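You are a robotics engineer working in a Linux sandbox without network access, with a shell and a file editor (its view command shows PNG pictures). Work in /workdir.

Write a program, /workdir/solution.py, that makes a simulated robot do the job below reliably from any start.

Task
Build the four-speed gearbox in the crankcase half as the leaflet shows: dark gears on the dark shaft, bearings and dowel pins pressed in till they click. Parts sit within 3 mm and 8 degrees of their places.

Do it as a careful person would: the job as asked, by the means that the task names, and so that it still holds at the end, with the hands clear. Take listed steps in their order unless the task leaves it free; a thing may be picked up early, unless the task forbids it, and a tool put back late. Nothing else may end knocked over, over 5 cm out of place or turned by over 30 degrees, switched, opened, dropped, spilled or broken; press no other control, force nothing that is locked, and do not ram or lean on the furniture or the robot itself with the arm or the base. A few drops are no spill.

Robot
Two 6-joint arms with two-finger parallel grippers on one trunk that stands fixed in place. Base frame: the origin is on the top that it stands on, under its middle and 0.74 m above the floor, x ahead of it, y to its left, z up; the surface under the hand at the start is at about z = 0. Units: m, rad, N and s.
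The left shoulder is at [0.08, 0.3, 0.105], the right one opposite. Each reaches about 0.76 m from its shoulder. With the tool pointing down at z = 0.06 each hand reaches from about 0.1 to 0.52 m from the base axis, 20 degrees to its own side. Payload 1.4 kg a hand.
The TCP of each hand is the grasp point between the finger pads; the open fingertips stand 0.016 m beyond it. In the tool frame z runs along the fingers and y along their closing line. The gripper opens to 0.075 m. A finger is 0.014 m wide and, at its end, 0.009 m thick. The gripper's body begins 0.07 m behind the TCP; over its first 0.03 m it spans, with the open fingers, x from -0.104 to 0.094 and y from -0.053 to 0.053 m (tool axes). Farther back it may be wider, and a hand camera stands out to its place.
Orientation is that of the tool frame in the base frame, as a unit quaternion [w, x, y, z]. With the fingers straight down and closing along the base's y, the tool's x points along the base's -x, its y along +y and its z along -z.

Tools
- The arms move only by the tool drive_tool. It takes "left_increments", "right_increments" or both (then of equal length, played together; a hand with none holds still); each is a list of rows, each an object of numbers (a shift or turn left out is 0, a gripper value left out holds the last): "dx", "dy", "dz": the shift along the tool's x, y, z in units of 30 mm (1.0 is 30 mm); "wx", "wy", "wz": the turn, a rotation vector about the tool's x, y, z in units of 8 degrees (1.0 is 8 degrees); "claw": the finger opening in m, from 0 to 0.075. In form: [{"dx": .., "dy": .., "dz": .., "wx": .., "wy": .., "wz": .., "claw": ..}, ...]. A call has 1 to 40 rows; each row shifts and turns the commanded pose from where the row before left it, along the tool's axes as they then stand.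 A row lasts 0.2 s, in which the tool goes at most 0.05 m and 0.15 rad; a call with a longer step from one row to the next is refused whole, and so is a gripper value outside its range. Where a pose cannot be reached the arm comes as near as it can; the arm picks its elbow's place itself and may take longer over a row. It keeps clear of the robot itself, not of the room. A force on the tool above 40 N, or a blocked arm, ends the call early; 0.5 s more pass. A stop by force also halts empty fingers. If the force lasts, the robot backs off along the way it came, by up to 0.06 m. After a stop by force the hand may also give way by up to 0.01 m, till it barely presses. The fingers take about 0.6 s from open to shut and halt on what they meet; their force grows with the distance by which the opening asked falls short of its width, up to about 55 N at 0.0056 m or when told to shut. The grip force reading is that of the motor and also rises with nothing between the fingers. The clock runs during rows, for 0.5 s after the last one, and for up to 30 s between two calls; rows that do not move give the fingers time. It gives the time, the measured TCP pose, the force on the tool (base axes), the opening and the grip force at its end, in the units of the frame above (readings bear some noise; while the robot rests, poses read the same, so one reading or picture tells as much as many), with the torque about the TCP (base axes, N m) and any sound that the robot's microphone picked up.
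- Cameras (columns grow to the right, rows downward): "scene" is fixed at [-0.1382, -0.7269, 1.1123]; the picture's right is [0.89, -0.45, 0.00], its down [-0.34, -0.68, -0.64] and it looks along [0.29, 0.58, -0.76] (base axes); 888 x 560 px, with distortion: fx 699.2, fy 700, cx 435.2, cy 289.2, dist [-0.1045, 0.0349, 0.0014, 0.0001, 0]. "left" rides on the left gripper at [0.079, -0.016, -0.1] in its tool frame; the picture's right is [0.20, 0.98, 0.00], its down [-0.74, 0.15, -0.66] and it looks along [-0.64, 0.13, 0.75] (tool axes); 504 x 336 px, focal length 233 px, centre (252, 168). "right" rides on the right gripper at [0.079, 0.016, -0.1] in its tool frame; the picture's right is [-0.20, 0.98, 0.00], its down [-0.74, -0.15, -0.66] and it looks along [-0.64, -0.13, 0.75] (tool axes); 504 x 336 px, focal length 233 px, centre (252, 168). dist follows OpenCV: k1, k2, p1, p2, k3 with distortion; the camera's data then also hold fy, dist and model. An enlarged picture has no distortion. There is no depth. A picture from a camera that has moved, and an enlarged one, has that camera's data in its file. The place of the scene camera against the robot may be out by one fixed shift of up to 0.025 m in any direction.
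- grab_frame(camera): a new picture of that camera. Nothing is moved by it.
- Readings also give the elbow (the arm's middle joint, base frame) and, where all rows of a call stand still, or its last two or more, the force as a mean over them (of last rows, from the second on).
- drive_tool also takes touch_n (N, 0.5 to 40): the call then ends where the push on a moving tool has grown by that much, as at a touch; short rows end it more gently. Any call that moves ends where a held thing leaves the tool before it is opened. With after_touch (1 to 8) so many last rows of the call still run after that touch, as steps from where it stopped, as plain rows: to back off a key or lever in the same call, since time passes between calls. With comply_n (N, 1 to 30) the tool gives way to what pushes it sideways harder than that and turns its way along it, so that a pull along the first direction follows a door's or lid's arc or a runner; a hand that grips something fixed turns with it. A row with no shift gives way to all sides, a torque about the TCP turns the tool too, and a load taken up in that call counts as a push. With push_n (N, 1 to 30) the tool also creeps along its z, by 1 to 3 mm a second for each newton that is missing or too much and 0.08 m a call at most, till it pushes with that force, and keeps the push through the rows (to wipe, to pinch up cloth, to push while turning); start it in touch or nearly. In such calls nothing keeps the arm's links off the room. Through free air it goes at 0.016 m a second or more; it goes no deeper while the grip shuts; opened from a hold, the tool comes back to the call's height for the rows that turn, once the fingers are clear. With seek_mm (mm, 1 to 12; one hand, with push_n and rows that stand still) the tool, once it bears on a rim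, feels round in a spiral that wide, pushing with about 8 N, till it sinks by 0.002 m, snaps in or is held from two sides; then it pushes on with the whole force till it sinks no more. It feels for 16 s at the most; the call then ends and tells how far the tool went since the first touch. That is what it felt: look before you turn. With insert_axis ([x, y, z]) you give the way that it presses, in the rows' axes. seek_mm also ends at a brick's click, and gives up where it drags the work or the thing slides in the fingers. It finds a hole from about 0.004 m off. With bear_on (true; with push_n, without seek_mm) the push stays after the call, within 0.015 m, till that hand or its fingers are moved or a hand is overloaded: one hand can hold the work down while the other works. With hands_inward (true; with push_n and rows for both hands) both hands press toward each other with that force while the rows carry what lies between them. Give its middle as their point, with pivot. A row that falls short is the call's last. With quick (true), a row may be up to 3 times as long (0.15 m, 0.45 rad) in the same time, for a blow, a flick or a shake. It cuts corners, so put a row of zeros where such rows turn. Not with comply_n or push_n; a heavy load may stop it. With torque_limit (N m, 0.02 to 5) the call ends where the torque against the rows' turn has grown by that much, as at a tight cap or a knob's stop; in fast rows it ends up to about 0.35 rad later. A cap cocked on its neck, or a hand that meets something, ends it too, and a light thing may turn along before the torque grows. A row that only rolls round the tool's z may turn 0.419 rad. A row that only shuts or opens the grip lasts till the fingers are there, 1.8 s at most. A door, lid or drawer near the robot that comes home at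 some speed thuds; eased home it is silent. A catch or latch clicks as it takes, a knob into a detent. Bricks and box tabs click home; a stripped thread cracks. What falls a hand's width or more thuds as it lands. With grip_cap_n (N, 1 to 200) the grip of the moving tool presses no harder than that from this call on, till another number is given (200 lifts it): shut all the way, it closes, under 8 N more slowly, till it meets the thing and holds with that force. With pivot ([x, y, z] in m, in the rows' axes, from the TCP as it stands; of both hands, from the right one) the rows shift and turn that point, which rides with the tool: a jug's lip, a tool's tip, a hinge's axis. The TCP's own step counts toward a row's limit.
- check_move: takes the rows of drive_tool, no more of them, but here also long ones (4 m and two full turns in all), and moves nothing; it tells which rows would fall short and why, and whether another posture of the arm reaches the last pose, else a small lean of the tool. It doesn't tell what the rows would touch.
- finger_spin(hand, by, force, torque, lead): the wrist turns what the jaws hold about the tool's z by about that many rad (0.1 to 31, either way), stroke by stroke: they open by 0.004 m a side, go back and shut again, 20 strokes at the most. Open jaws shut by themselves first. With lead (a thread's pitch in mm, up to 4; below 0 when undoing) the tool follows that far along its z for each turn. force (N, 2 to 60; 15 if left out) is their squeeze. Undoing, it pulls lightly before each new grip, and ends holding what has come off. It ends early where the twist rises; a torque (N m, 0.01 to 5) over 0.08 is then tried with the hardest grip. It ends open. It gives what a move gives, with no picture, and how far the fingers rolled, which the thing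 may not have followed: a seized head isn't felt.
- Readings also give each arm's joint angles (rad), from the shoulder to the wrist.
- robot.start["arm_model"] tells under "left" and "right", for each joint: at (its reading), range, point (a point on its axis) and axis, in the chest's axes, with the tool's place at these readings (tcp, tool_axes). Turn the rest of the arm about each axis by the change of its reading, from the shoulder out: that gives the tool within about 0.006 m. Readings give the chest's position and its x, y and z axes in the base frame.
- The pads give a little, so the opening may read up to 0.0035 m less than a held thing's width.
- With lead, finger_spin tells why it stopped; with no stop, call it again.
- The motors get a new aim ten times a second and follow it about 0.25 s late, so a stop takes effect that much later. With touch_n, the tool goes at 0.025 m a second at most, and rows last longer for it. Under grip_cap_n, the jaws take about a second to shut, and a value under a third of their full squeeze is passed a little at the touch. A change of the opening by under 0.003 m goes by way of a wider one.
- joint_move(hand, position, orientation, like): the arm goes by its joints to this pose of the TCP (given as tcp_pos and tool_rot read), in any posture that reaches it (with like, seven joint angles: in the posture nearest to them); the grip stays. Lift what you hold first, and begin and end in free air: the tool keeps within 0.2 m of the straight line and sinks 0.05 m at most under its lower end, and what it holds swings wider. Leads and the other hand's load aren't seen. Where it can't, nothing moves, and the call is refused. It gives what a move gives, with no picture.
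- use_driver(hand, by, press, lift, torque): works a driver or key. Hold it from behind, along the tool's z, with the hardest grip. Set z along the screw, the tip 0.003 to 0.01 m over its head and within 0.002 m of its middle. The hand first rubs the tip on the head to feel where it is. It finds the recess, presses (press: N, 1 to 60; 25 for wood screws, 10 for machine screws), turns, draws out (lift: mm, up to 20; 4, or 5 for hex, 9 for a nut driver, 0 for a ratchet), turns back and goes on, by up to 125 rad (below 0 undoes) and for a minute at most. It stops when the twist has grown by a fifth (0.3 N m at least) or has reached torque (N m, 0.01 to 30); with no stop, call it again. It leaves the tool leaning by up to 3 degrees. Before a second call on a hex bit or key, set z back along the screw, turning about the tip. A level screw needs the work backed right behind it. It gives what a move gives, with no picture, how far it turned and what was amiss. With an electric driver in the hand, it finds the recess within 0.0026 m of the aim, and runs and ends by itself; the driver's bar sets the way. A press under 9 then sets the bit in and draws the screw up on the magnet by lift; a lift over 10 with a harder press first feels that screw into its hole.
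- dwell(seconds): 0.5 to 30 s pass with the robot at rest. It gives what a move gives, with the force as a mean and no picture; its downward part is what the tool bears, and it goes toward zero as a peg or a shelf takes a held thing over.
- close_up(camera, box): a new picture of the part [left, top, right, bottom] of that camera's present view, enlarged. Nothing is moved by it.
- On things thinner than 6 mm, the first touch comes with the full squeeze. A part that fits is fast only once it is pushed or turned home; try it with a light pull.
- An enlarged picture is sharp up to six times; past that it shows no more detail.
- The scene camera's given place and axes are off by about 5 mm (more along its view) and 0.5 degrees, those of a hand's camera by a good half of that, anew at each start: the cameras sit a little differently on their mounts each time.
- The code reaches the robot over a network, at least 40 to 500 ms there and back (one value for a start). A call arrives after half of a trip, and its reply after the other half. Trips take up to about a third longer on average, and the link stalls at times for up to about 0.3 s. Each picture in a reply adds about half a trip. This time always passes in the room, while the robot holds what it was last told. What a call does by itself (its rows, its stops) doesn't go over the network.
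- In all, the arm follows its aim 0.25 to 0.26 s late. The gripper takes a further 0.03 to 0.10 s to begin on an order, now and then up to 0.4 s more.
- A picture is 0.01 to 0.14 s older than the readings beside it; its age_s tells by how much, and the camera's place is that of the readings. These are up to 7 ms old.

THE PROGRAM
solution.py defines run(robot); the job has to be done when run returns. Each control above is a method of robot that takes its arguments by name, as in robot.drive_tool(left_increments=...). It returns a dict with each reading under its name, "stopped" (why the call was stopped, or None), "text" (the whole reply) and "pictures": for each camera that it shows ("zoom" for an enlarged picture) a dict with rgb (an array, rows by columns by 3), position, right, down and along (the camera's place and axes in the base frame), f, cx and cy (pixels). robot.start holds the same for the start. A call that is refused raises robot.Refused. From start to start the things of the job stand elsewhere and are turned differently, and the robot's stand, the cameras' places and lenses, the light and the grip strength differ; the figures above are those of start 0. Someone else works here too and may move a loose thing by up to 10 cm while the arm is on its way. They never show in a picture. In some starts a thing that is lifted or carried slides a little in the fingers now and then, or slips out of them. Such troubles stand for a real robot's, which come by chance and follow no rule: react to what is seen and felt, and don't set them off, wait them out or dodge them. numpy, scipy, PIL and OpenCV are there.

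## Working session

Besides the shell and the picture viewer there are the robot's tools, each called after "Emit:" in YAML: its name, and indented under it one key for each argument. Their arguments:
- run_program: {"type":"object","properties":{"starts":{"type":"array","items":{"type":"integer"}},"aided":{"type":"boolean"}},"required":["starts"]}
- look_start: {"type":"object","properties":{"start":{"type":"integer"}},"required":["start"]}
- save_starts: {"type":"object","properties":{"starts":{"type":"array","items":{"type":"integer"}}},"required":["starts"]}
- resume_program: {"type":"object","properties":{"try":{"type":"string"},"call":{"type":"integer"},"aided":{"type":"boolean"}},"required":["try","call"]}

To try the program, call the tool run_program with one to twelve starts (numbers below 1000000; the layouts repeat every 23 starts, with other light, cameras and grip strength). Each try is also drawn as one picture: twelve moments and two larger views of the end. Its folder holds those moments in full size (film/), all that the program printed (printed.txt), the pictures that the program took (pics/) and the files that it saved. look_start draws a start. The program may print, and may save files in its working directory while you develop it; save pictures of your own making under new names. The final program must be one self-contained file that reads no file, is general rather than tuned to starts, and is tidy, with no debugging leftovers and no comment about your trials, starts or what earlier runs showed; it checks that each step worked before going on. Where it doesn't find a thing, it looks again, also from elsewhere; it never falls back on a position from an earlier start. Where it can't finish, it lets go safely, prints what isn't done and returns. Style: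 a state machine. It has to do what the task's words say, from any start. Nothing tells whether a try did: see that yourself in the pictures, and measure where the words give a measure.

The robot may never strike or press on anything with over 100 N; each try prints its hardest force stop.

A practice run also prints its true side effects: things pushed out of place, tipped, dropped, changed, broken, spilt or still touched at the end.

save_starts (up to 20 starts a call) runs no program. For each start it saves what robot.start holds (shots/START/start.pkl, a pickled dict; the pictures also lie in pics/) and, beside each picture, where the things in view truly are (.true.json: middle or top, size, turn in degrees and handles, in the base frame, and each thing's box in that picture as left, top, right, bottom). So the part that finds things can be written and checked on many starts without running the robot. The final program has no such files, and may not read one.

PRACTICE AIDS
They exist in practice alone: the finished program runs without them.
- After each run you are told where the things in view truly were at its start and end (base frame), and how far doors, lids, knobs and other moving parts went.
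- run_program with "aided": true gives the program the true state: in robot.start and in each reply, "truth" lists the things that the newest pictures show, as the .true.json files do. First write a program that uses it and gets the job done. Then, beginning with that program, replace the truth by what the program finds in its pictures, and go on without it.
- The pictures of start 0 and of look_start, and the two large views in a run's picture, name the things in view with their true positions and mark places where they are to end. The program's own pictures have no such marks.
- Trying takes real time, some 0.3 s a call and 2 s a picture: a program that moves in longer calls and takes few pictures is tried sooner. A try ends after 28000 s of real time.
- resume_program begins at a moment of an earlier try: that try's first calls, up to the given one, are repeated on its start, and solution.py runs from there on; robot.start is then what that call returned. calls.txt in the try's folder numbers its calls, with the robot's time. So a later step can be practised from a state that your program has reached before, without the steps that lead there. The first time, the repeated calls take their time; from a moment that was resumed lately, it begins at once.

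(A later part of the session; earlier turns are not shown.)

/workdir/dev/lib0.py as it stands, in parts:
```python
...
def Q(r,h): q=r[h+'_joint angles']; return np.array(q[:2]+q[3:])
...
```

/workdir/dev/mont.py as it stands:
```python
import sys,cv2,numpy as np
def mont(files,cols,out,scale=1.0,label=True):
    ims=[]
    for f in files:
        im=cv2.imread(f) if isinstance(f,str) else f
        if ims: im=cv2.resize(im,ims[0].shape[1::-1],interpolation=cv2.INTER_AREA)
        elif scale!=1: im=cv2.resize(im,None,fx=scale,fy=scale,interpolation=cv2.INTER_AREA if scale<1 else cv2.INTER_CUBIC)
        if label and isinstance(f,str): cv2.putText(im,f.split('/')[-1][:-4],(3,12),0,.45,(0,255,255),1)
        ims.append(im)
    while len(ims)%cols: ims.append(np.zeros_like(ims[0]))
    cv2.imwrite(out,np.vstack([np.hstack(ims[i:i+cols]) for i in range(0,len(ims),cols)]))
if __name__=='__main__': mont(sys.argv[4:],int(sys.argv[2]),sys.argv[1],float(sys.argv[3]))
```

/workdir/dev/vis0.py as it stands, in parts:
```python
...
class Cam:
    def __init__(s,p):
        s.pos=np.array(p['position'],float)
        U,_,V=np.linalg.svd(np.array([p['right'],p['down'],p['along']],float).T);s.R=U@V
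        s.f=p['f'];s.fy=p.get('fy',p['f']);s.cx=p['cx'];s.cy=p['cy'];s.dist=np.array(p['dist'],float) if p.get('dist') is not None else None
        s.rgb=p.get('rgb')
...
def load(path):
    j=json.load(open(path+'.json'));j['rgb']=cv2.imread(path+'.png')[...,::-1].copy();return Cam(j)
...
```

View /workdir/dev/a.png

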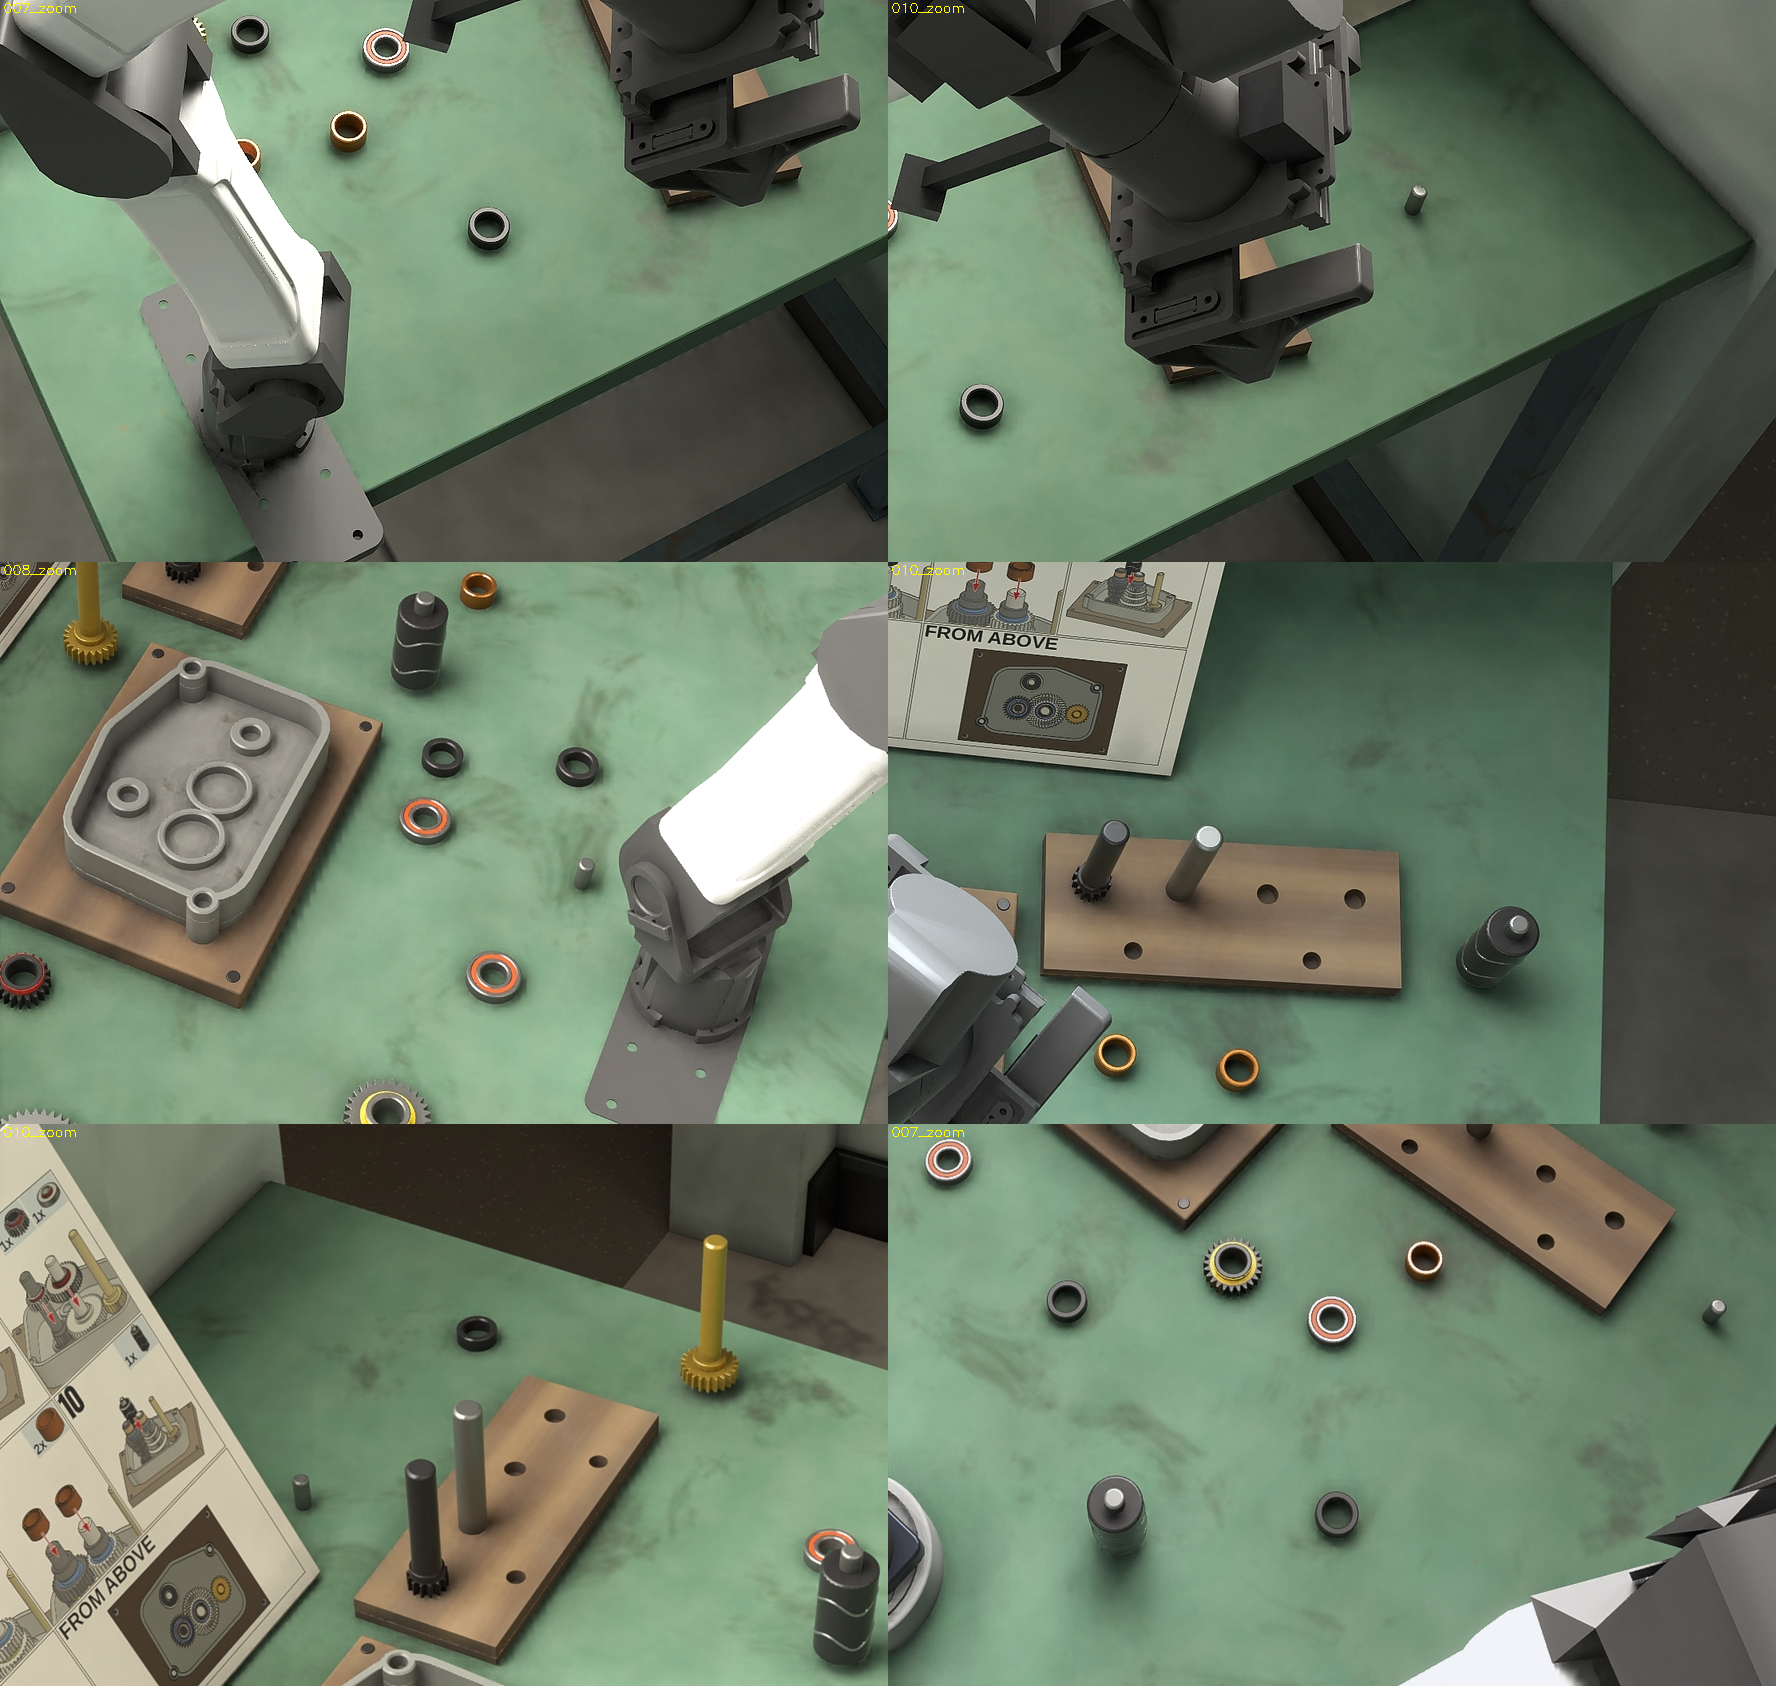

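```bash
mkdir -p /workdir/src; cd /workdir; cat > src/a_geometry.py <<'EOF'
"""Builds the four-speed gearbox in the crankcase half, in the leaflet's order."""
import copy
from dataclasses import dataclass, field

import cv2
import numpy as np
from scipy.spatial import ConvexHull
from scipy.spatial.transform import Rotation

MM = 0.001
DEG = np.pi / 180
UP = np.array([0.0, 0.0, 1.0])


# ---------------------------------------------------------------- poses

def rotation(vector):
    return cv2.Rodrigues(np.array(vector, float))[0]


def rotation_vector(matrix):
    return Rotation.from_matrix(matrix).as_rotvec()


def pose(position=(0, 0, 0), axes=np.eye(3)):
    result = np.eye(4)
    result[:3, :3], result[:3, 3] = axes, position
    return result


def turn(vector):
    return pose(axes=rotation(vector))


def inverse(frame):
    return pose(-frame[:3, :3].T @ frame[:3, 3], frame[:3, :3].T)


def apply(frame, points):
    return np.asarray(points, float) @ frame[:3, :3].T + frame[:3, 3]


def nudged(frame, twist):
    """The frame shifted and turned along its own axes."""
    return frame @ pose(twist[:3], rotation(twist[3:]))


def twist_between(start, end):
    step = inverse(start) @ end
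    return np.r_[step[:3, 3], rotation_vector(step[:3, :3])]


def unit(vectors):
    return vectors / np.maximum(np.linalg.norm(vectors, axis=-1, keepdims=True), 1e-12)


def swing(start, end):
    """The shortest rotation that takes one direction into another."""
    axis = np.cross(start, end)
    return rotation(unit(axis) * np.arctan2(np.linalg.norm(axis), start @ end))


def lean(frame):
    """The angle between a frame's z and the vertical."""
    return np.arccos(np.clip(frame[2, 2], -1, 1))
EOF
cat > src/c_vision.py <<'EOF'
# ---------------------------------------------------------------- fitting shapes to pictures

class View:
    """A picture, its lens, the pose of its camera and what hides things from it."""
    DIRECTIONS = 12

    def __init__(self, picture):
        left, _, right = np.linalg.svd(np.array([picture[key] for key in ("right", "down", "along")], float).T)
        self.pose = pose(picture["position"], left @ right)
        self.focal = np.array([picture["f"], picture.get("fy", picture["f"])], float)
        self.centre = np.array([picture["cx"], picture["cy"]]) - 0.5
        self.distortion = picture.get("dist")
        self.rgb = np.asarray(picture["rgb"], np.float32)
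        self.size = np.array(self.rgb.shape[1::-1])
        self.blockers = []
        self.cache = {}

    @property
    def eye(self):
        return self.pose[:3, 3]

    def distort(self, plane):
        if self.distortion is None:
            return plane
        k1, k2, p1, p2, k3 = self.distortion
        x, y = np.clip(plane[..., 0], -1.3, 1.3), np.clip(plane[..., 1], -1.3, 1.3)
        r2 = x * x + y * y
        gain = 1 + r2 * (k1 + r2 * (k2 + r2 * k3))
        return np.stack([x * gain + 2 * p1 * x * y + p2 * (r2 + 2 * x * x),
                         y * gain + p1 * (r2 + 2 * y * y) + 2 * p2 * x * y], -1)

    def project(self, points):
        local = apply(inverse(self.pose), points)
        return self.distort(local[..., :2] / np.maximum(local[..., 2:], 1e-4)) * self.focal + self.centre

    def on_plane(self, pixels, height):
        """Where the rays through these pixels meet a level plane."""
        wanted = (np.asarray(pixels, float) - self.centre) / self.focal
        plane = wanted
        for _ in range(6):
            plane = plane + wanted - self.distort(plane)
        rays = np.concatenate([plane, np.ones_like(plane[..., :1])], -1) @ self.pose[:3, :3].T
        return self.eye + rays * (height - self.eye[2]) / np.minimum(rays[..., 2:], -1e-3)

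    def scale(self, point):
        """Pixels to a metre at this point."""
        return self.focal[0] / max((point - self.eye) @ self.pose[:3, 2], 0.02)

    def contains(self, pixels, border=2):
        return np.all((pixels >= border) & (pixels < self.size - border - 1), axis=-1)

    def sees(self, points):
        clear = self.contains(self.project(points))
        for shape, frame in self.blockers:
            back = inverse(frame)
            clear &= ~shape.hides(apply(back, points), apply(back, self.eye), 0.7 * MM)
        return clear

    def gradients(self, shrink=1):
        """Colour gradients along x and y and the local brightness, as seven channels."""
        if ("gradients", shrink) not in self.cache:
            image = self.rgb
            if shrink > 1:
                image = cv2.resize(image, None, fx=1 / shrink, fy=1 / shrink, interpolation=cv2.INTER_AREA)
            image = cv2.GaussianBlur(image, (0, 0), 0.8)
            grey = image.mean(2, keepdims=True)
            image = grey + 2 * (image - grey)
            level = cv2.GaussianBlur(grey, (0, 0), 2.5) + 40
            self.cache["gradients", shrink] = (cv2.Sobel(image, -1, 1, 0, scale=1 / 8),
                                               cv2.Sobel(image, -1, 0, 1, scale=1 / 8), level)
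        return self.cache["gradients", shrink]

    def edge_maps(self, shrink):
        """For each direction, how surely an edge with that normal runs by each pixel."""
        if ("maps", shrink) not in self.cache:
            gx, gy, level = self.gradients(shrink)
            xx, xy, yy = (gx * gx).mean(2), (gx * gy).mean(2), (gy * gy).mean(2)
            size = np.sqrt(xx + yy)
            normal = 0.5 * np.arctan2(2 * xy, xx - yy)
            strength = edge_strength(size / level) * np.clip(size / (cv2.dilate(size, np.ones((3, 3))) + 1e-6), 0, 1) ** 3
            maps = []
            for k in range(self.DIRECTIONS):
                match = strength * np.maximum(np.cos(2 * (normal - k * np.pi / self.DIRECTIONS)), 0) ** 3
                maps.append(cv2.GaussianBlur(cv2.dilate(match.astype(np.float32), np.ones((2, 2))), (0, 0), 0.6))
            self.cache["maps", shrink] = np.array(maps)
        return self.cache["maps", shrink]

    def colours(self, points):
        """The colours at those of the points that are in sight."""
        pixels = np.rint(self.project(points[self.sees(points)])).astype(int)
        return self.rgb[pixels[:, 1], pixels[:, 0]]


def edge_strength(contrast):
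    return contrast ** 2 / (contrast ** 2 + 0.018 ** 2)


def sample(image, pixels):
    pixels = pixels.astype(np.float32)
    return cv2.remap(image, pixels[..., 0], pixels[..., 1], cv2.INTER_LINEAR, borderMode=cv2.BORDER_REPLICATE)


def visible_edges(view, shape, frame):
    """The points and directions of the shape's edges that the view shows, in the shape's frame."""
    points, tangents = shape.edges(apply(inverse(frame), view.eye))
    keep = view.sees(apply(frame, points))
    return points[keep], tangents[keep]


def image_edges(view, frame, points, tangents):
    pixels = view.project(apply(frame, points))
    along = unit(view.project(apply(frame, points + 0.1 * MM * tangents)) - pixels)
    return pixels, np.stack([-along[:, 1], along[:, 0]], 1)


def nearest_edges(view, pixels, normals, reach):
    """Across each outline point, the offset to the likeliest edge and that edge's strength."""
    gx, gy, level = view.gradients()
    steps = np.arange(-np.ceil(2 * reach) - 2, np.ceil(2 * reach) + 3)
    line = pixels[:, None] + steps[None, :, None] * normals[:, None]
    gx, gy, nx, ny = sample(gx, line), sample(gy, line), normals[:, 0, None, None], normals[:, 1, None, None]
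    across = np.sqrt(((gx * nx + gy * ny) ** 2).mean(2))
    along = np.sqrt(((gy * nx - gx * ny) ** 2).mean(2))
    before, middle, after = across[:, :-2], across[:, 1:-1], across[:, 2:]
    contrast = middle / sample(level, line)[:, 1:-1]
    strength = edge_strength(contrast) * (middle ** 2 / (middle ** 2 + along[:, 1:-1] ** 2 + 1e-9)) ** 3
    strength *= (middle >= before) & (middle > after)
    offset = steps[1:-1] + np.clip(0.5 * (before - after) / np.minimum(before + after - 2 * middle, -1e-6), -0.5, 0.5)
    best = np.argmax(strength * contrast ** 0.3 * np.exp(-0.5 * (offset / reach) ** 2), axis=1)
    rows = np.arange(len(pixels))
    return offset[rows, best], strength[rows, best]


@dataclass
class Fit:
    """A shape's pose, the share of its visible outline found there, and how well the pose is fixed."""
    frame: np.ndarray
    quality: float = 0.0
    count: int = 0
    information: np.ndarray = None


def refine(views, shape, frame, spread, reach, prior=None):
    """Moves a shape until its outline lies on the pictures' edges; spread is the prior's uncertainty."""
    prior = frame if prior is None else prior
    stiffness = np.diag(1 / np.asarray(spread, float) ** 2)
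    result = Fit(frame)
    for number, width in enumerate(np.r_[np.geomspace(max(reach, 1.2), 1.2, 6), 1.2, 1.2]):
        if number % 3 == 0:
            outlines = [(view, *visible_edges(view, shape, frame)) for view in views]
            outlines = [outline for outline in outlines if len(outline[1]) >= 8]
            if not outlines:
                return result
        slopes, offsets, strengths = [], [], []
        for view, points, tangents in outlines:
            pixels, normals = image_edges(view, frame, points, tangents)
            offset, strength = nearest_edges(view, pixels, normals, width)
            world = apply(frame, points)
            shift = np.stack([((view.project(world + 1e-5 * axis) - pixels) * normals).sum(1) / 1e-5
                              for axis in frame[:3, :3].T], 1)
            slopes.append(np.hstack([shift, np.cross(points, shift)]))
            offsets.append(offset)
            strengths.append(strength * view.contains(pixels))
        slope, offset, strength = np.vstack(slopes), np.concatenate(offsets), np.concatenate(strengths)
        step, pull = np.zeros(6), stiffness @ twist_between(frame, prior)
        for _ in range(3):
            weight = strength / (1 + ((offset - slope @ step) / width) ** 2) ** 2 / width ** 2
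            information = slope.T @ (weight[:, None] * slope) * min(1.0, 80 / len(offset))
            push = slope.T @ (weight * offset) * min(1.0, 80 / len(offset))
            step = np.linalg.solve(information + stiffness, push + pull)
        frame = nudged(frame, step)
        quality = np.mean(strength * np.exp(-0.5 * ((offset - slope @ step) / 1.2) ** 2))
        result = Fit(frame, float(quality), len(offset), information)
    return result


def best_shifts(view, shape, frame, radius, shrink, count):
    """Slides the outline over the picture by up to radius pixels; the best scores and their shifts."""
    points, tangents = visible_edges(view, shape, frame)
    if len(points) < 8:
        return []
    every = max(1, len(points) // 200)
    pixels, normals = image_edges(view, frame, points[::every], tangents[::every])
    maps = view.edge_maps(shrink)
    span = int(np.ceil(radius / shrink))
    bins = np.rint(np.arctan2(normals[:, 1], normals[:, 0]) / np.pi * view.DIRECTIONS).astype(int) % view.DIRECTIONS
    total = np.zeros((2 * span + 1, 2 * span + 1), np.float32)
    for (x, y), k in zip(np.rint((pixels + 0.5) / shrink).astype(int), bins):
        x0, y0 = max(x - span, 0), max(y - span, 0)
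        patch = maps[k, y0:y + span + 1, x0:x + span + 1]
        x0, y0 = x0 - x + span, y0 - y + span
        total[y0:y0 + patch.shape[0], x0:x0 + patch.shape[1]] += patch
    rows, columns = np.nonzero(total >= cv2.dilate(total, np.ones((5, 5))))
    order = np.argsort(-total[rows, columns])[:count]
    return [(total[rows[i], columns[i]] / len(pixels), np.array([columns[i] - span, rows[i] - span]) * shrink)
            for i in order]


def locate(view, shape, frame, spread, radius, variants=(), tries=3):
    """Finds a shape within radius (m) of a frame; variants are further frames to begin from."""
    anchor = apply(frame, shape.middle)
    scale = view.scale(anchor)
    shrink = int(np.clip(round(scale * shape.grain), 1, 4))
    starts = []
    for start in [frame, *variants]:
        for score, shift in best_shifts(view, shape, start, radius * scale, shrink, tries):
            middle = apply(start, shape.middle)
            depth = (middle - view.eye) @ view.pose[:3, 2]
            moved = middle + view.pose[:3, :2] @ (shift / view.focal) * depth
            starts.append((score, pose(moved - middle) @ start))
    starts.sort(key=lambda entry: -entry[0])
    fits = [refine([view], shape, start, spread, 2.0 * shrink, frame) for _, start in starts[:tries]]
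    return max(fits, key=lambda fit: fit.quality, default=Fit(frame))
EOF
cat > dev/g3.py <<'EOF'
# parametric bundle adjustment on edges
import sys,pickle,json
sys.path.insert(0,'/workdir/dev')
exec(open('/workdir/src/a_geometry.py').read());exec(open('/workdir/src/c_vision.py').read())
np.set_printoptions(precision=2,suppress=True,linewidth=170)
def loadv(path):
    j=json.load(open(path+'.json'));j['rgb']=cv2.imread(path+'.png')[...,::-1].copy();return View(j)
def circ(x,y,r,z,n=40,a0=0,a1=2*np.pi):
    a=a0+(a1-a0)*(np.arange(n)+.5)/n
    return np.c_[x+r*np.cos(a),y+r*np.sin(a),np.full(n,z)]*MM,np.c_[-np.sin(a),np.cos(a),0*a]
def seg(p,q,n):
    p,q=np.array(p,float),np.array(q,float);t=(np.arange(n)[:,None]+.5)/n
    return (p+(q-p)*t)*MM,np.tile(unit(q-p),(n,1))
def join(L): return np.vstack([a for a,b in L]),np.vstack([b for a,b in L])
def ba(views,frames,model,par,free,widths,spread,vis=None,psig=5.):
    frames=list(frames);par=dict(par);f0=list(frames);p0=dict(par)
    for w in widths:
        n=len(free);H=np.zeros((n+6*len(views),)*2);g=np.zeros(len(H));qs=[]
        for i,(v,F) in enumerate(zip(views,frames)):
            eye=apply(inverse(F),v.eye);P,T=model(par,eye)
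            keep=v.sees(apply(F,P))
            if vis: keep&=vis(par,P,eye)
            P,T=P[keep],T[keep];px,nr=image_edges(v,F,P,T);off,st=nearest_edges(v,px,nr,w)
            W=apply(F,P);sh=np.stack([((v.project(W+1e-5*a)-px)*nr).sum(1)/1e-5 for a in F[:3,:3].T],1)
            J=np.zeros((len(P),len(H)));J[:,n+6*i:n+6*i+6]=np.hstack([sh,np.cross(P,sh)])
            for k,name in enumerate(free):
                q=dict(par);q[name]+=.01;J[:,k]=((model(q,eye)[0][keep]-P)*sh).sum(1)/.01
            wt=st/(1+(off/w)**2)**2/w**2;H+=J.T@(wt[:,None]*J);g+=J.T@(wt*off);qs.append(np.mean(st*np.exp(-.5*(off/1.2)**2)))
            s=slice(n+6*i,n+6*i+6);K=np.diag(1/np.array(spread)**2);H[s,s]+=K;g[s]+=K@twist_between(F,f0[i])
        for k,name in enumerate(free): H[k,k]+=1/psig**2;g[k]+=(p0[name]-par[name])/psig**2
        x=np.linalg.solve(H,g)
        for k,name in enumerate(free): par[name]+=x[k]
        frames=[nudged(F,x[n+6*i:n+6*i+6]) for i,F in enumerate(frames)]
    sd=np.sqrt(np.diag(np.linalg.inv(H)))
    print(' '.join(f'{k}={par[k]:.2f}({sd[i]:.2f})' for i,k in enumerate(free)),'q',np.array(qs))
    return frames,par
def draw(v,F,P,up=1,col=(255,0,255),im=None):
    if im is None: im=cv2.resize(np.clip(v.rgb[...,::-1],0,255).astype(np.uint8),None,fx=up,fy=up,interpolation=cv2.INTER_CUBIC)
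    for u in (v.project(apply(F,P))+.5)*up-.5:
        if abs(u).max()<5000: cv2.circle(im,(int(u[0]*8),int(u[1]*8)),6,col,-1,cv2.LINE_AA,3)
    return im
EOF
cat > dev/g4.py <<'EOF'
from g3 import *
from vis0 import Cam
from mont import mont
cs=pickle.load(open('dev/ba1.pkl','rb'));views=[]
for k,c in cs.items():
    v=loadv('runs/002_start0/pics/006_zoom' if k=='scene' else f'runs/004_start0/pics/{k}_zoom');v.pose=pose(c.pos,c.R);views.append(v)
par=dict(Ay=40.5,Ky=-46.5,Kx=0,Dx=47.3,Dy=27.6,P1x=-28.8,P1y=88.5,P2x=49,P2y=-66.8,zs=29,zk=30,zd=30,zr=47.3,so=19.5,si=16.7,ko=12,ki=6.8,do=12,di=6.4,po=9,pi=5.6,t=4.8,zb=14,
 a0=-48.2,a1=-48.2,b0=-76,b1=-78.2,c0=60,c1=75,d0=76.2,d1=70.8,e0=85.3,e1=89.3,bx0=-68,bx1=96,by0=-98,by1=114,ins=8)
def model(p,eye):
    L=[]
    for x,y,z,ro,ri in [(0,p['Ay'],p['zs'],'so','si'),(0,0,p['zs'],'so','si'),(p['Kx'],p['Ky'],p['zk'],'ko','ki'),(p['Dx'],p['Dy'],p['zd'],'do','di'),(p['P1x'],p['P1y'],p['zr'],'po','pi'),(p['P2x'],p['P2y'],p['zr'],'po','pi')]:
        L+=[circ(x,y,p[ro],z),circ(x,y,p[ri],z)]
    z=p['zr']
    for a,b in [((p['a0'],62),(p['a1'],-48)),((-22,p['b0']),(35,p['b1'])),((p['c0'],-55),(p['c1'],-9)),((p['d0'],7),(p['d1'],57)),((45,p['e0']),(-18,p['e1']))]:
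        a,b=np.array([*a,z]),np.array([*b,z]);n=np.cross(UP,unit(b-a))*p['t'];L+=[seg(a,b,20),seg(a+n,b+n,20)]
    C=[(p['bx0'],p['by0']),(p['bx1'],p['by0']),(p['bx1'],p['by1']),(p['bx0'],p['by1'])]
    return join(L)
F,par=ba(views,[np.eye(4)]*len(views),model,par,[k for k in par if k not in('Ay','zs','bx0','bx1','by0','by1','ins','zb')],[3,3,2,2,2,1.5,1.5,1.2,1.2,1.2,1,1,1],[.01]*3+[.05]*3)
pickle.dump((F,par,[v.pose for v in views]),open('dev/ba2.pkl','wb'))
v=views[-1];
for uv in [(204,166),(490,64),(421,490),(180,163),(498,51),(415,517),(415,535)]: print(uv,[apply(inverse(F[-1]),v.on_plane(uv,z))*1000 for z in (.015,0)])
mont([draw(views[i],F[i],model(par,0)[0],2) for i in (0,3,7,9)],2,'dev/a.png')
EOF
python3 dev/g4.py
```

```text
Ky=-46.59(0.10) Kx=0.48(0.10) Dx=47.94(0.10) Dy=27.86(0.08) P1x=-29.72(0.12) P1y=88.66(0.12) P2x=49.42(0.15) P2y=-66.48(0.16) zk=30.71(0.08) zd=31.81(0.09) zr=47.45(0.06) so=18.96(0.04) si=17.76(0.04) ko=12.76(0.04) ki=6.27(0.03) do=11.99(0.04) di=6.80(0.04) po=9.28(0.03) pi=5.10(0.03) t=4.82(0.03) a0=-47.94(0.11) a1=-47.83(0.13) b0=-76.06(0.14) b1=-77.93(0.16) c0=61.88(0.18) c1=76.75(0.17) d0=77.93(0.16) d1=71.95(0.17) e0=86.12(0.13) e1=90.75(0.12) q [0.7125 0.7593 0.7137 0.7445 0.7185 0.6264 0.7609 0.7821 0.7375 0.8082 0.7775]
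(204, 166) [array([-59.6288, 106.3995,  20.8411]), array([-53.5495, 119.4948,   5.8829])]
(490, 64) [array([ 83.7807, 106.066 ,  21.0314]), array([ 91.8407, 119.1566,   6.0758])]
(421, 490) [array([-59.8553, -96.7165,  20.3174]), array([-53.7792, -86.4266,   5.3519])]
(180, 163) [array([-68.2994, 112.7675,  20.8459]), array([-62.3399, 125.9507,   5.8878])]
(498, 51) [array([ 91.0676, 111.7841,  21.0558]), array([ 99.2282, 124.9537,   6.1006])]
(415, 517) [array([ -68.5692, -107.8967,   20.2769]), array([-62.6134, -97.7612,   5.3109])]
(415, 535) [array([ -72.8784, -115.9871,   20.2504]), array([ -66.9821, -105.9633,    5.284 ])]
```

View /workdir/dev/a.png

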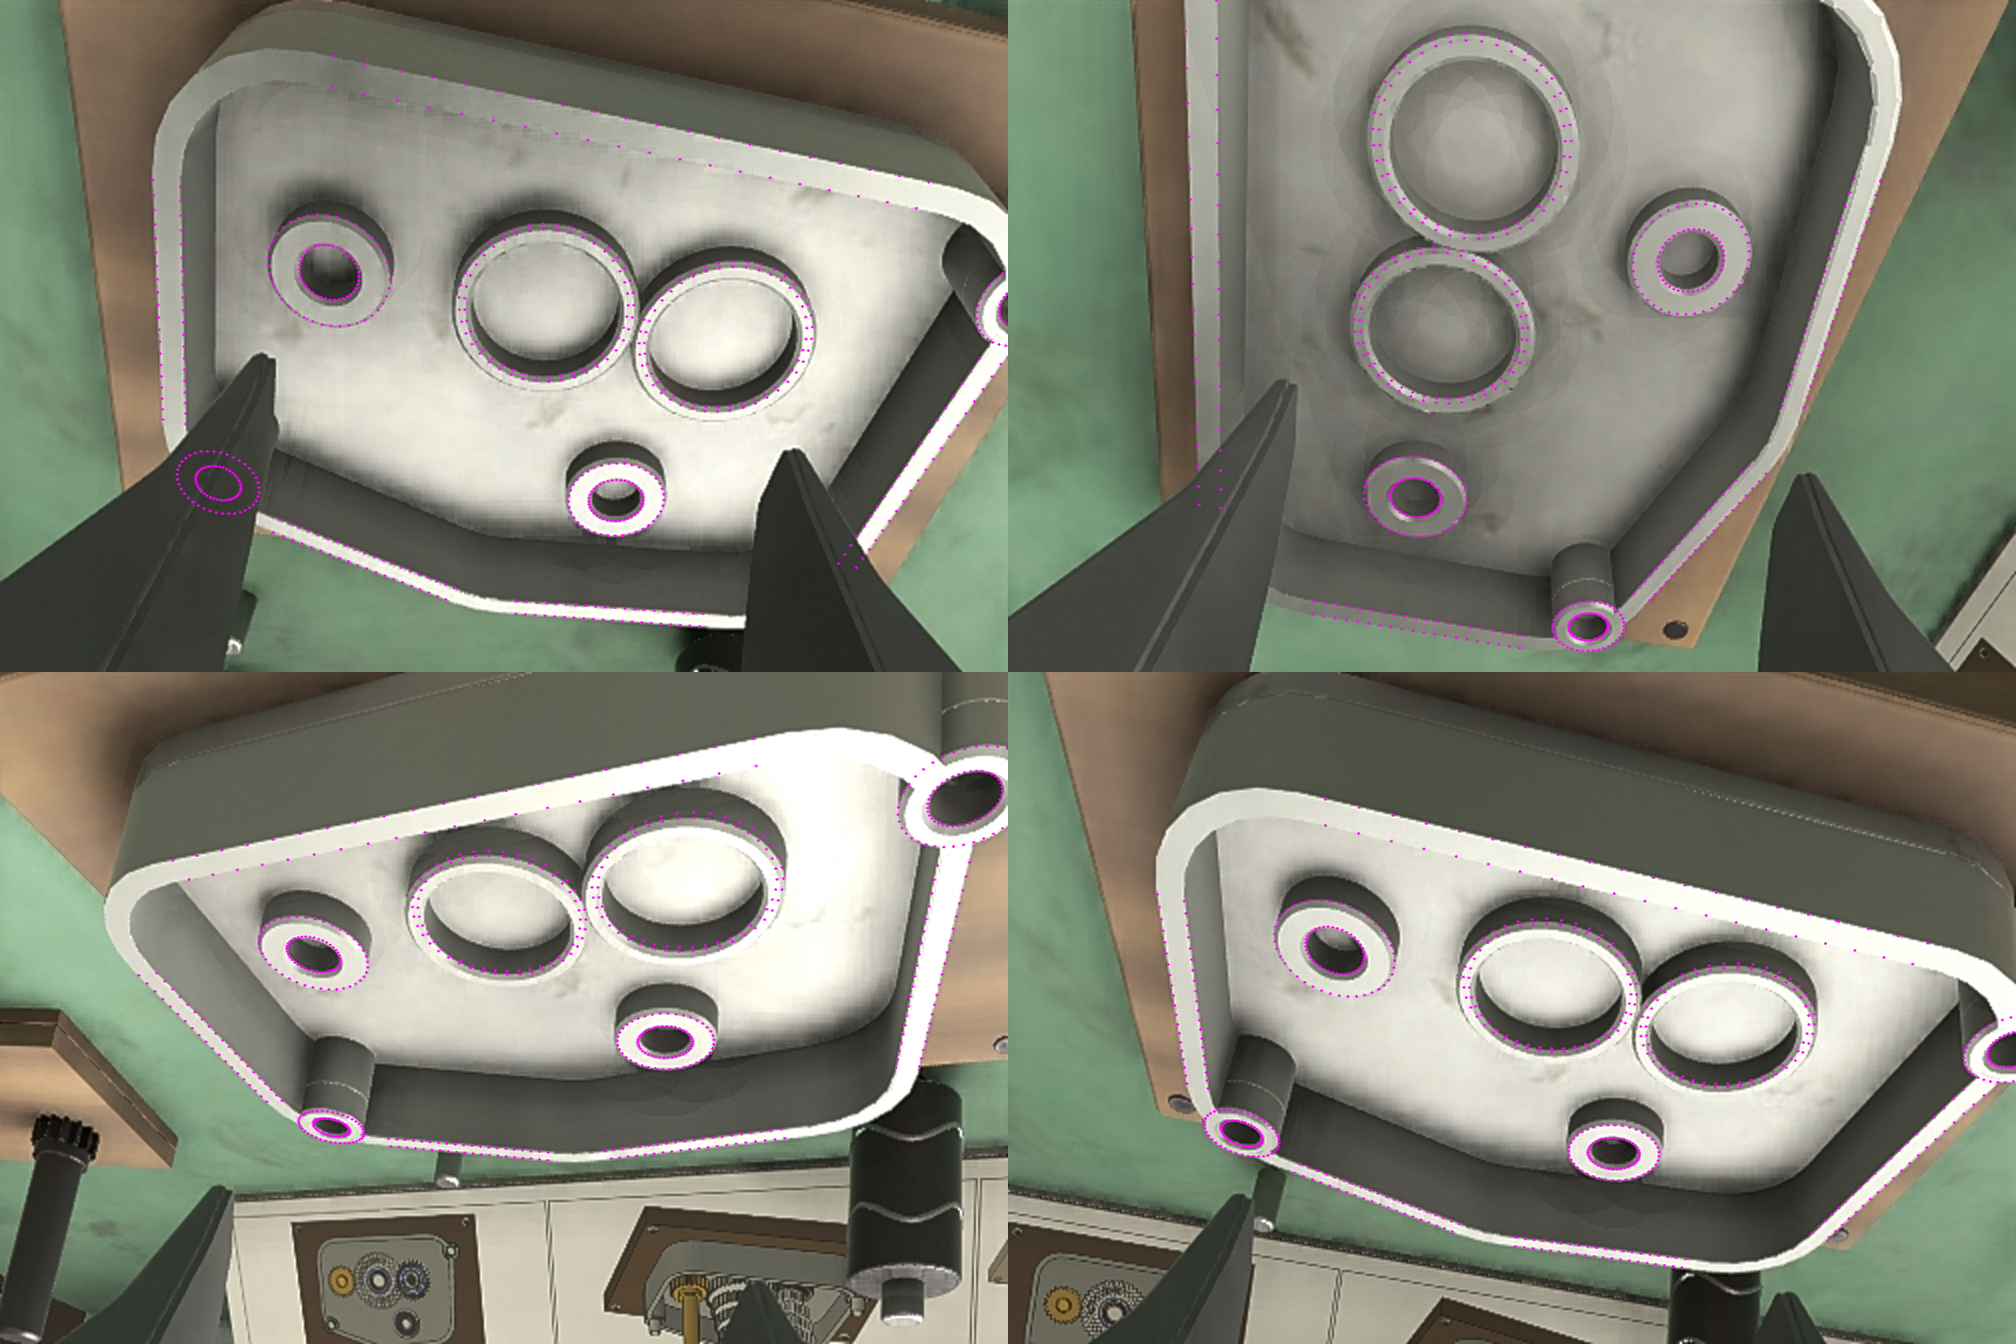

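```bash
cd /workdir; cat > src/b_shapes.py <<'EOF'
# ---------------------------------------------------------------- shapes (sizes in mm)

def circle(radius, height, spacing, centre=(0, 0)):
    """Points and tangents round a level circle."""
    count = max(16, int(2 * np.pi * radius / spacing))
    angles = (np.arange(count) + 0.5) * 2 * np.pi / count
    outward = np.stack([np.cos(angles), np.sin(angles), 0 * angles], 1)
    return outward * radius + [*centre, height], np.cross(UP, outward)


def polyline(corners, spacing):
    """Points and tangents evenly spread along a chain of straight lines."""
    corners = np.asarray(corners, float)
    lengths = np.r_[0, np.cumsum(np.linalg.norm(np.diff(corners, axis=0), axis=1))]
    count = max(1, int(round(lengths[-1] / spacing)))
    stations = (np.arange(count) + 0.5) * lengths[-1] / count
    index = np.searchsorted(lengths, stations) - 1
    tangents = unit(corners[index + 1] - corners[index])
    return corners[index] + tangents * (stations - lengths[index])[:, None], tangents


def joined(curves):
    return np.vstack([points for points, _ in curves]), np.vstack([tangents for _, tangents in curves])


class Convex:
    """The convex hull of some points."""

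    def __init__(self, corners):
        self.corners = np.asarray(corners, float) * MM
        self.planes = np.unique(ConvexHull(self.corners).equations.round(7), axis=0)

    def distance(self, points):
        return (points @ self.planes[:, :3].T + self.planes[:, 3]).max(-1)

    def hides(self, points, eye, margin):
        height = points @ self.planes[:, :3].T + self.planes[:, 3] - margin
        rate = (eye - points) @ self.planes[:, :3].T
        crossing = -height / np.where(np.abs(rate) < 1e-12, 1e-12, rate)
        enter = np.where(rate < 0, crossing, 0).max(1)
        leave = np.where(rate >= 0, crossing, 1).min(1)
        return np.maximum(enter, 0) < np.minimum(leave, 1)


class Turned:
    """A body of revolution, from its profile (radius, height) taken from the top inside outward and down."""
    grain = 0.6 * MM

    def __init__(self, profile, teeth=0, face=0.0, spacing=2.0):
        self.profile = np.array(profile, float) * MM
        self.teeth, self.face, self.spacing = teeth, face * MM, spacing * MM
        self.radius, self.height = self.profile.max(0)
        self.middle = np.array([0, 0, self.height / 2])
        self.drums = [(r0, z1, z0) for (r0, z0), (r1, z1) in zip(self.profile, self.profile[1:])
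                      if r0 == r1 and z0 > z1]
        steps = unit(np.diff(self.profile, axis=0))
        normals = np.stack([-steps[:, 1], steps[:, 0]], 1)
        self.rims = []
        for index, (radius, height) in enumerate(self.profile):
            if radius > 0 and not (teeth and radius == self.radius):
                self.rims.append((*circle(radius, height, self.spacing), normals[max(index - 1, 0):index + 1]))
        self.flanks = self.tooth_flanks() if teeth else None

    def tooth_flanks(self):
        pitch, flanks = 2 * np.pi / self.teeth, []
        for tooth in range(self.teeth):
            for side in (-1, 1):
                ends = [(self.radius - 3.2 * MM, 0.40), (self.radius, 0.09)]
                flanks.append(polyline([(radius * np.cos((tooth + side * share) * pitch),
                                         radius * np.sin((tooth + side * share) * pitch), self.face)
                                        for radius, share in ends], self.spacing))
        return joined(flanks)

    def edges(self, eye):
        curves = []
        for points, tangents, normals in self.rims:
            sight = unit(eye - points)
            facing = (sight * np.cross(tangents, UP)).sum(1)[:, None] * normals[:, 0] + sight[:, 2:] * normals[:, 1]
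            keep = facing.max(1) > 0.05
            curves.append((points[keep], tangents[keep]))
        for radius, low, high in self.drums:
            if high - low > 4 * MM and np.hypot(*eye[:2]) > radius and not (self.teeth and radius == self.radius):
                for side in (-1, 1):
                    angle = np.arctan2(eye[1], eye[0]) + side * np.arccos(radius / np.hypot(*eye[:2]))
                    foot = radius * np.array([np.cos(angle), np.sin(angle), 0])
                    curves.append(polyline([foot + low * UP, foot + high * UP], 0.75 * self.spacing))
        if self.teeth:
            curves.append(self.flanks)
        points, tangents = joined(curves)
        keep = ~self.hides(points, eye, -0.15 * MM)
        return points[keep], tangents[keep]

    def hides(self, points, eye, margin):
        ray = eye - points
        a, b = (ray[:, :2] ** 2).sum(1) + 1e-15, (points[:, :2] * ray[:, :2]).sum(1)
        rise = np.where(np.abs(ray[:, 2]) < 1e-9, 1e-9, ray[:, 2])
        hidden = np.zeros(len(points), bool)
        for radius, low, high in self.drums:
            root = np.sqrt(np.maximum(b * b - a * ((points[:, :2] ** 2).sum(1) - (radius + margin) ** 2), 0))
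            t0, t1 = (low - margin - points[:, 2]) / rise, (high + margin - points[:, 2]) / rise
            enter = np.maximum(np.maximum((-b - root) / a, np.minimum(t0, t1)), 0)
            hidden |= enter < np.minimum(np.minimum((-b + root) / a, np.maximum(t0, t1)), 1)
        return hidden


def ring(bore, radius, height, chamfer, marks=(), spacing=2.0):
    """A chamfered ring; marks are the radii of circles that show on its face."""
    top = [(r, height) for r in (bore + chamfer, *marks, radius - chamfer)]
    return Turned([(bore, height - chamfer), *top, (radius, height - chamfer), (radius, chamfer)], spacing=spacing)


def rounded(corners, inset):
    """The outline of a polygon whose corners (x, y, radius) are rounded, moved inward by inset."""
    corners, outline = np.array(corners, float), []
    for before, (x, y, radius), after in zip(np.roll(corners, 1, 0), corners, np.roll(corners, -1, 0)):
        a, b = unit(before[:2] - (x, y)), unit(after[:2] - (x, y))
        half = np.arccos(a @ b) / 2
        centre = (x, y) + unit(a + b) * radius / np.sin(half)
        angles = np.arctan2(a[0], -a[1]) + np.linspace(0, np.pi - 2 * half, 7)
        outline += list(centre + (radius - inset) * np.stack([np.cos(angles), np.sin(angles)], 1))
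    return np.array(outline)
EOF
sed -i "s#^exec(open('/workdir/src/a_geometry.py').read());#exec(open('/workdir/src/a_geometry.py').read());exec(open('/workdir/src/b_shapes.py').read());#" dev/g3.py
python3 - <<'EOF'
import re
s=open('/workdir/dev/g3.py').read()
s=s.replace("q=dict(par);q[name]+=.01;J[:,k]=((model(q,eye)[0][keep]-P)*sh).sum(1)/.01",
"""for d in (1e-4,-1e-4,2e-6):
                    q=dict(par);q[name]+=d;Q=model(q,eye)[0]
                    if len(Q)==len(keep) and np.abs(Q[keep]-P).max()<1e-5: J[:,k]=((Q[keep]-P)*sh).sum(1)/d;break""")
open('/workdir/dev/g3.py','w').write(s)
EOF
cat > dev/g5.py <<'EOF'
from g3 import *
from mont import mont
F,p0,poses=pickle.load(open('dev/ba2.pkl','rb'));views=[]
for k,P in zip(['028','030','033','035','041','043','046','048','051','053','scene'],poses):
    v=loadv('runs/002_start0/pics/006_zoom' if k=='scene' else f'runs/004_start0/pics/{k}_zoom');v.pose=P;views.append(v)
def X(a,b,c,d):
    a,b,c,d=map(np.array,(a,b,c,d));t=np.linalg.solve(np.c_[b-a,c-d],c-a)[0];return a+t*(b-a)
p=p0;Ls=[((p['a0'],62),(p['a1'],-48)),((-22,p['b0']),(35,p['b1'])),((p['c0'],-55),(p['c1'],-9)),((p['d0'],7),(p['d1'],57)),((45,p['e0']),(-18,p['e1']))]
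par=dict(Ay=40.5,Ky=-46.5,Kx=0,Dx=47.9,Dy=27.86,P1x=-29.7,P1y=88.7,P2x=49.4,P2y=-66.5,zs=31.5,zk=31.5,zd=31.5,zr=47.45,so=20,si=16.3,ko=13,ki=6.3,do=12.3,di=6.3,po=9.3,pi=5.2,t=4.8,c=.7)
for i in range(5):
    par[f'x{i}'],par[f'y{i}']=X(*Ls[i],*Ls[(i+1)%5]);par[f'r{i}']=28
print(par)
def model(p,eye):
    L=[]
    for x,y,z,ro,ri in [(0,p['Ay'],p['zs'],'so','si'),(0,0,p['zs'],'so','si'),(p['Kx'],p['Ky'],p['zk'],'ko','ki'),(p['Dx'],p['Dy'],p['zd'],'do','di'),(p['P1x'],p['P1y'],p['zr'],'po','pi'),(p['P2x'],p['P2y'],p['zr'],'po','pi')]:
        o=np.array([x,y,z-3])*MM;P,T=ring(p[ri],p[ro],3,p['c']).edges(eye-o);k=P[:,2]>.0015;L.append((P[k]+o,T[k]))
    for ins in (0,p['t']):
        O=rounded([(p[f'x{i}'],p[f'y{i}'],p[f'r{i}']) for i in range(5)],ins);O=np.c_[O,np.full(len(O),p['zr'])]*MM
        L.append(polyline(np.vstack([O,O[:1]]),.003))
    return join(L)
F,par=ba(views,F,model,par,[k for k in par if k not in('Ay','zr')],[2,2,2,2,1.5,1.5,1.2,1.2,1.2,1,1,1,1,1],[.01]*3+[.05]*3)
pickle.dump((F,par,[v.pose for v in views]),open('dev/ba3.pkl','wb'))
v=views[-1];v.pose=inverse(F[-1])@v.pose;F[-1]=np.eye(4)
mont([draw(views[i],F[i],model(par,apply(inverse(F[i]),views[i].eye))[0],2) for i in (7,4)],2,'dev/a.png')
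def tri(obs):
    A=np.zeros((3,3));b=np.zeros(3)
    for i,uv in obs:
        e=apply(inverse(F[i]),views[i].eye);d=unit(apply(inverse(F[i]),views[i].on_plane(uv,0))-e);M=np.eye(3)-np.outer(d,d);A+=M;b+=M@e
    return np.linalg.solve(A,b)*1000
print('screw', tri([(10,(421,490)),(5,(1018-1008,1045-1008))]),tri([(10,(421,490)),(2,(1030-1008,866-672))]),tri([(10,(421,490)),(8,(537-504,1525-1344))]))
print('screw2',tri([(3,(1846-1512,987-672)),(4,(522-504,1168-1008))]))
EOF
python3 dev/g5.py
```

```text
{'Ay': 40.5, 'Ky': -46.5, 'Kx': 0, 'Dx': 47.9, 'Dy': 27.86, 'P1x': -29.7, 'P1y': 88.7, 'P2x': 49.4, 'P2y': -66.5, 'zs': 31.5, 'zk': 31.5, 'zd': 31.5, 'zr': 47.45, 'so': 20, 'si': 16.3, 'ko': 13, 'ki': 6.3, 'do': 12.3, 'di': 6.3, 'po': 9.3, 'pi': 5.2, 't': 4.8, 'c': 0.7, 'x0': np.float64(-47.8040603861017), 'y0': np.float64(-75.21012545384477), 'r0': 28, 'x1': np.float64(54.269459858749755), 'y1': np.float64(-78.5630376683366), 'r1': 28, 'x2': np.float64(79.00648384656304), 'y2': np.float64(-2.0187739118809915), 'r2': 28, 'x3': np.float64(68.67046243690228), 'y3': np.float64(84.38350753243044), 'r3': 28, 'x4': np.float64(-47.96746344955663), 'y4': np.float64(92.95123323971998), 'r4': 28}
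Ky=-46.95(0.05) Kx=0.03(0.06) Dx=48.05(0.07) Dy=28.30(0.05) P1x=-29.95(0.07) P1y=90.24(0.06) P2x=50.14(0.09) P2y=-67.70(0.09) zs=31.36(0.04) zk=31.43(0.05) zd=31.56(0.06) so=20.37(0.02) si=16.35(0.02) ko=12.92(0.02) ki=6.25(0.03) do=12.96(0.03) di=6.20(0.03) po=9.48(0.03) pi=5.12(0.03) t=4.94(0.02) c=0.92(0.01) x0=-48.94(0.08) y0=-75.84(0.10) r0=27.08(0.15) x1=54.42(0.14) y1=-79.38(0.11) r1=27.58(0.52) x2=79.60(0.10) y2=-1.94(0.27) r2=29.94(3.59) x3=69.17(0.14) y3=85.60(0.10) r3=27.21(0.28) x4=-48.99(0.08) y4=94.11(0.10) r4=27.01(0.15) q [0.7  0.74 0.74 0.72 0.73 0.67 0.76 0.79 0.77 0.81 0.83]
screw [ -35.68 -121.48  108.05] [-58.91 -94.44  15.17] [-59.03 -94.58  15.4 ]
screw2 [ 87.44 -94.87  15.66]
```

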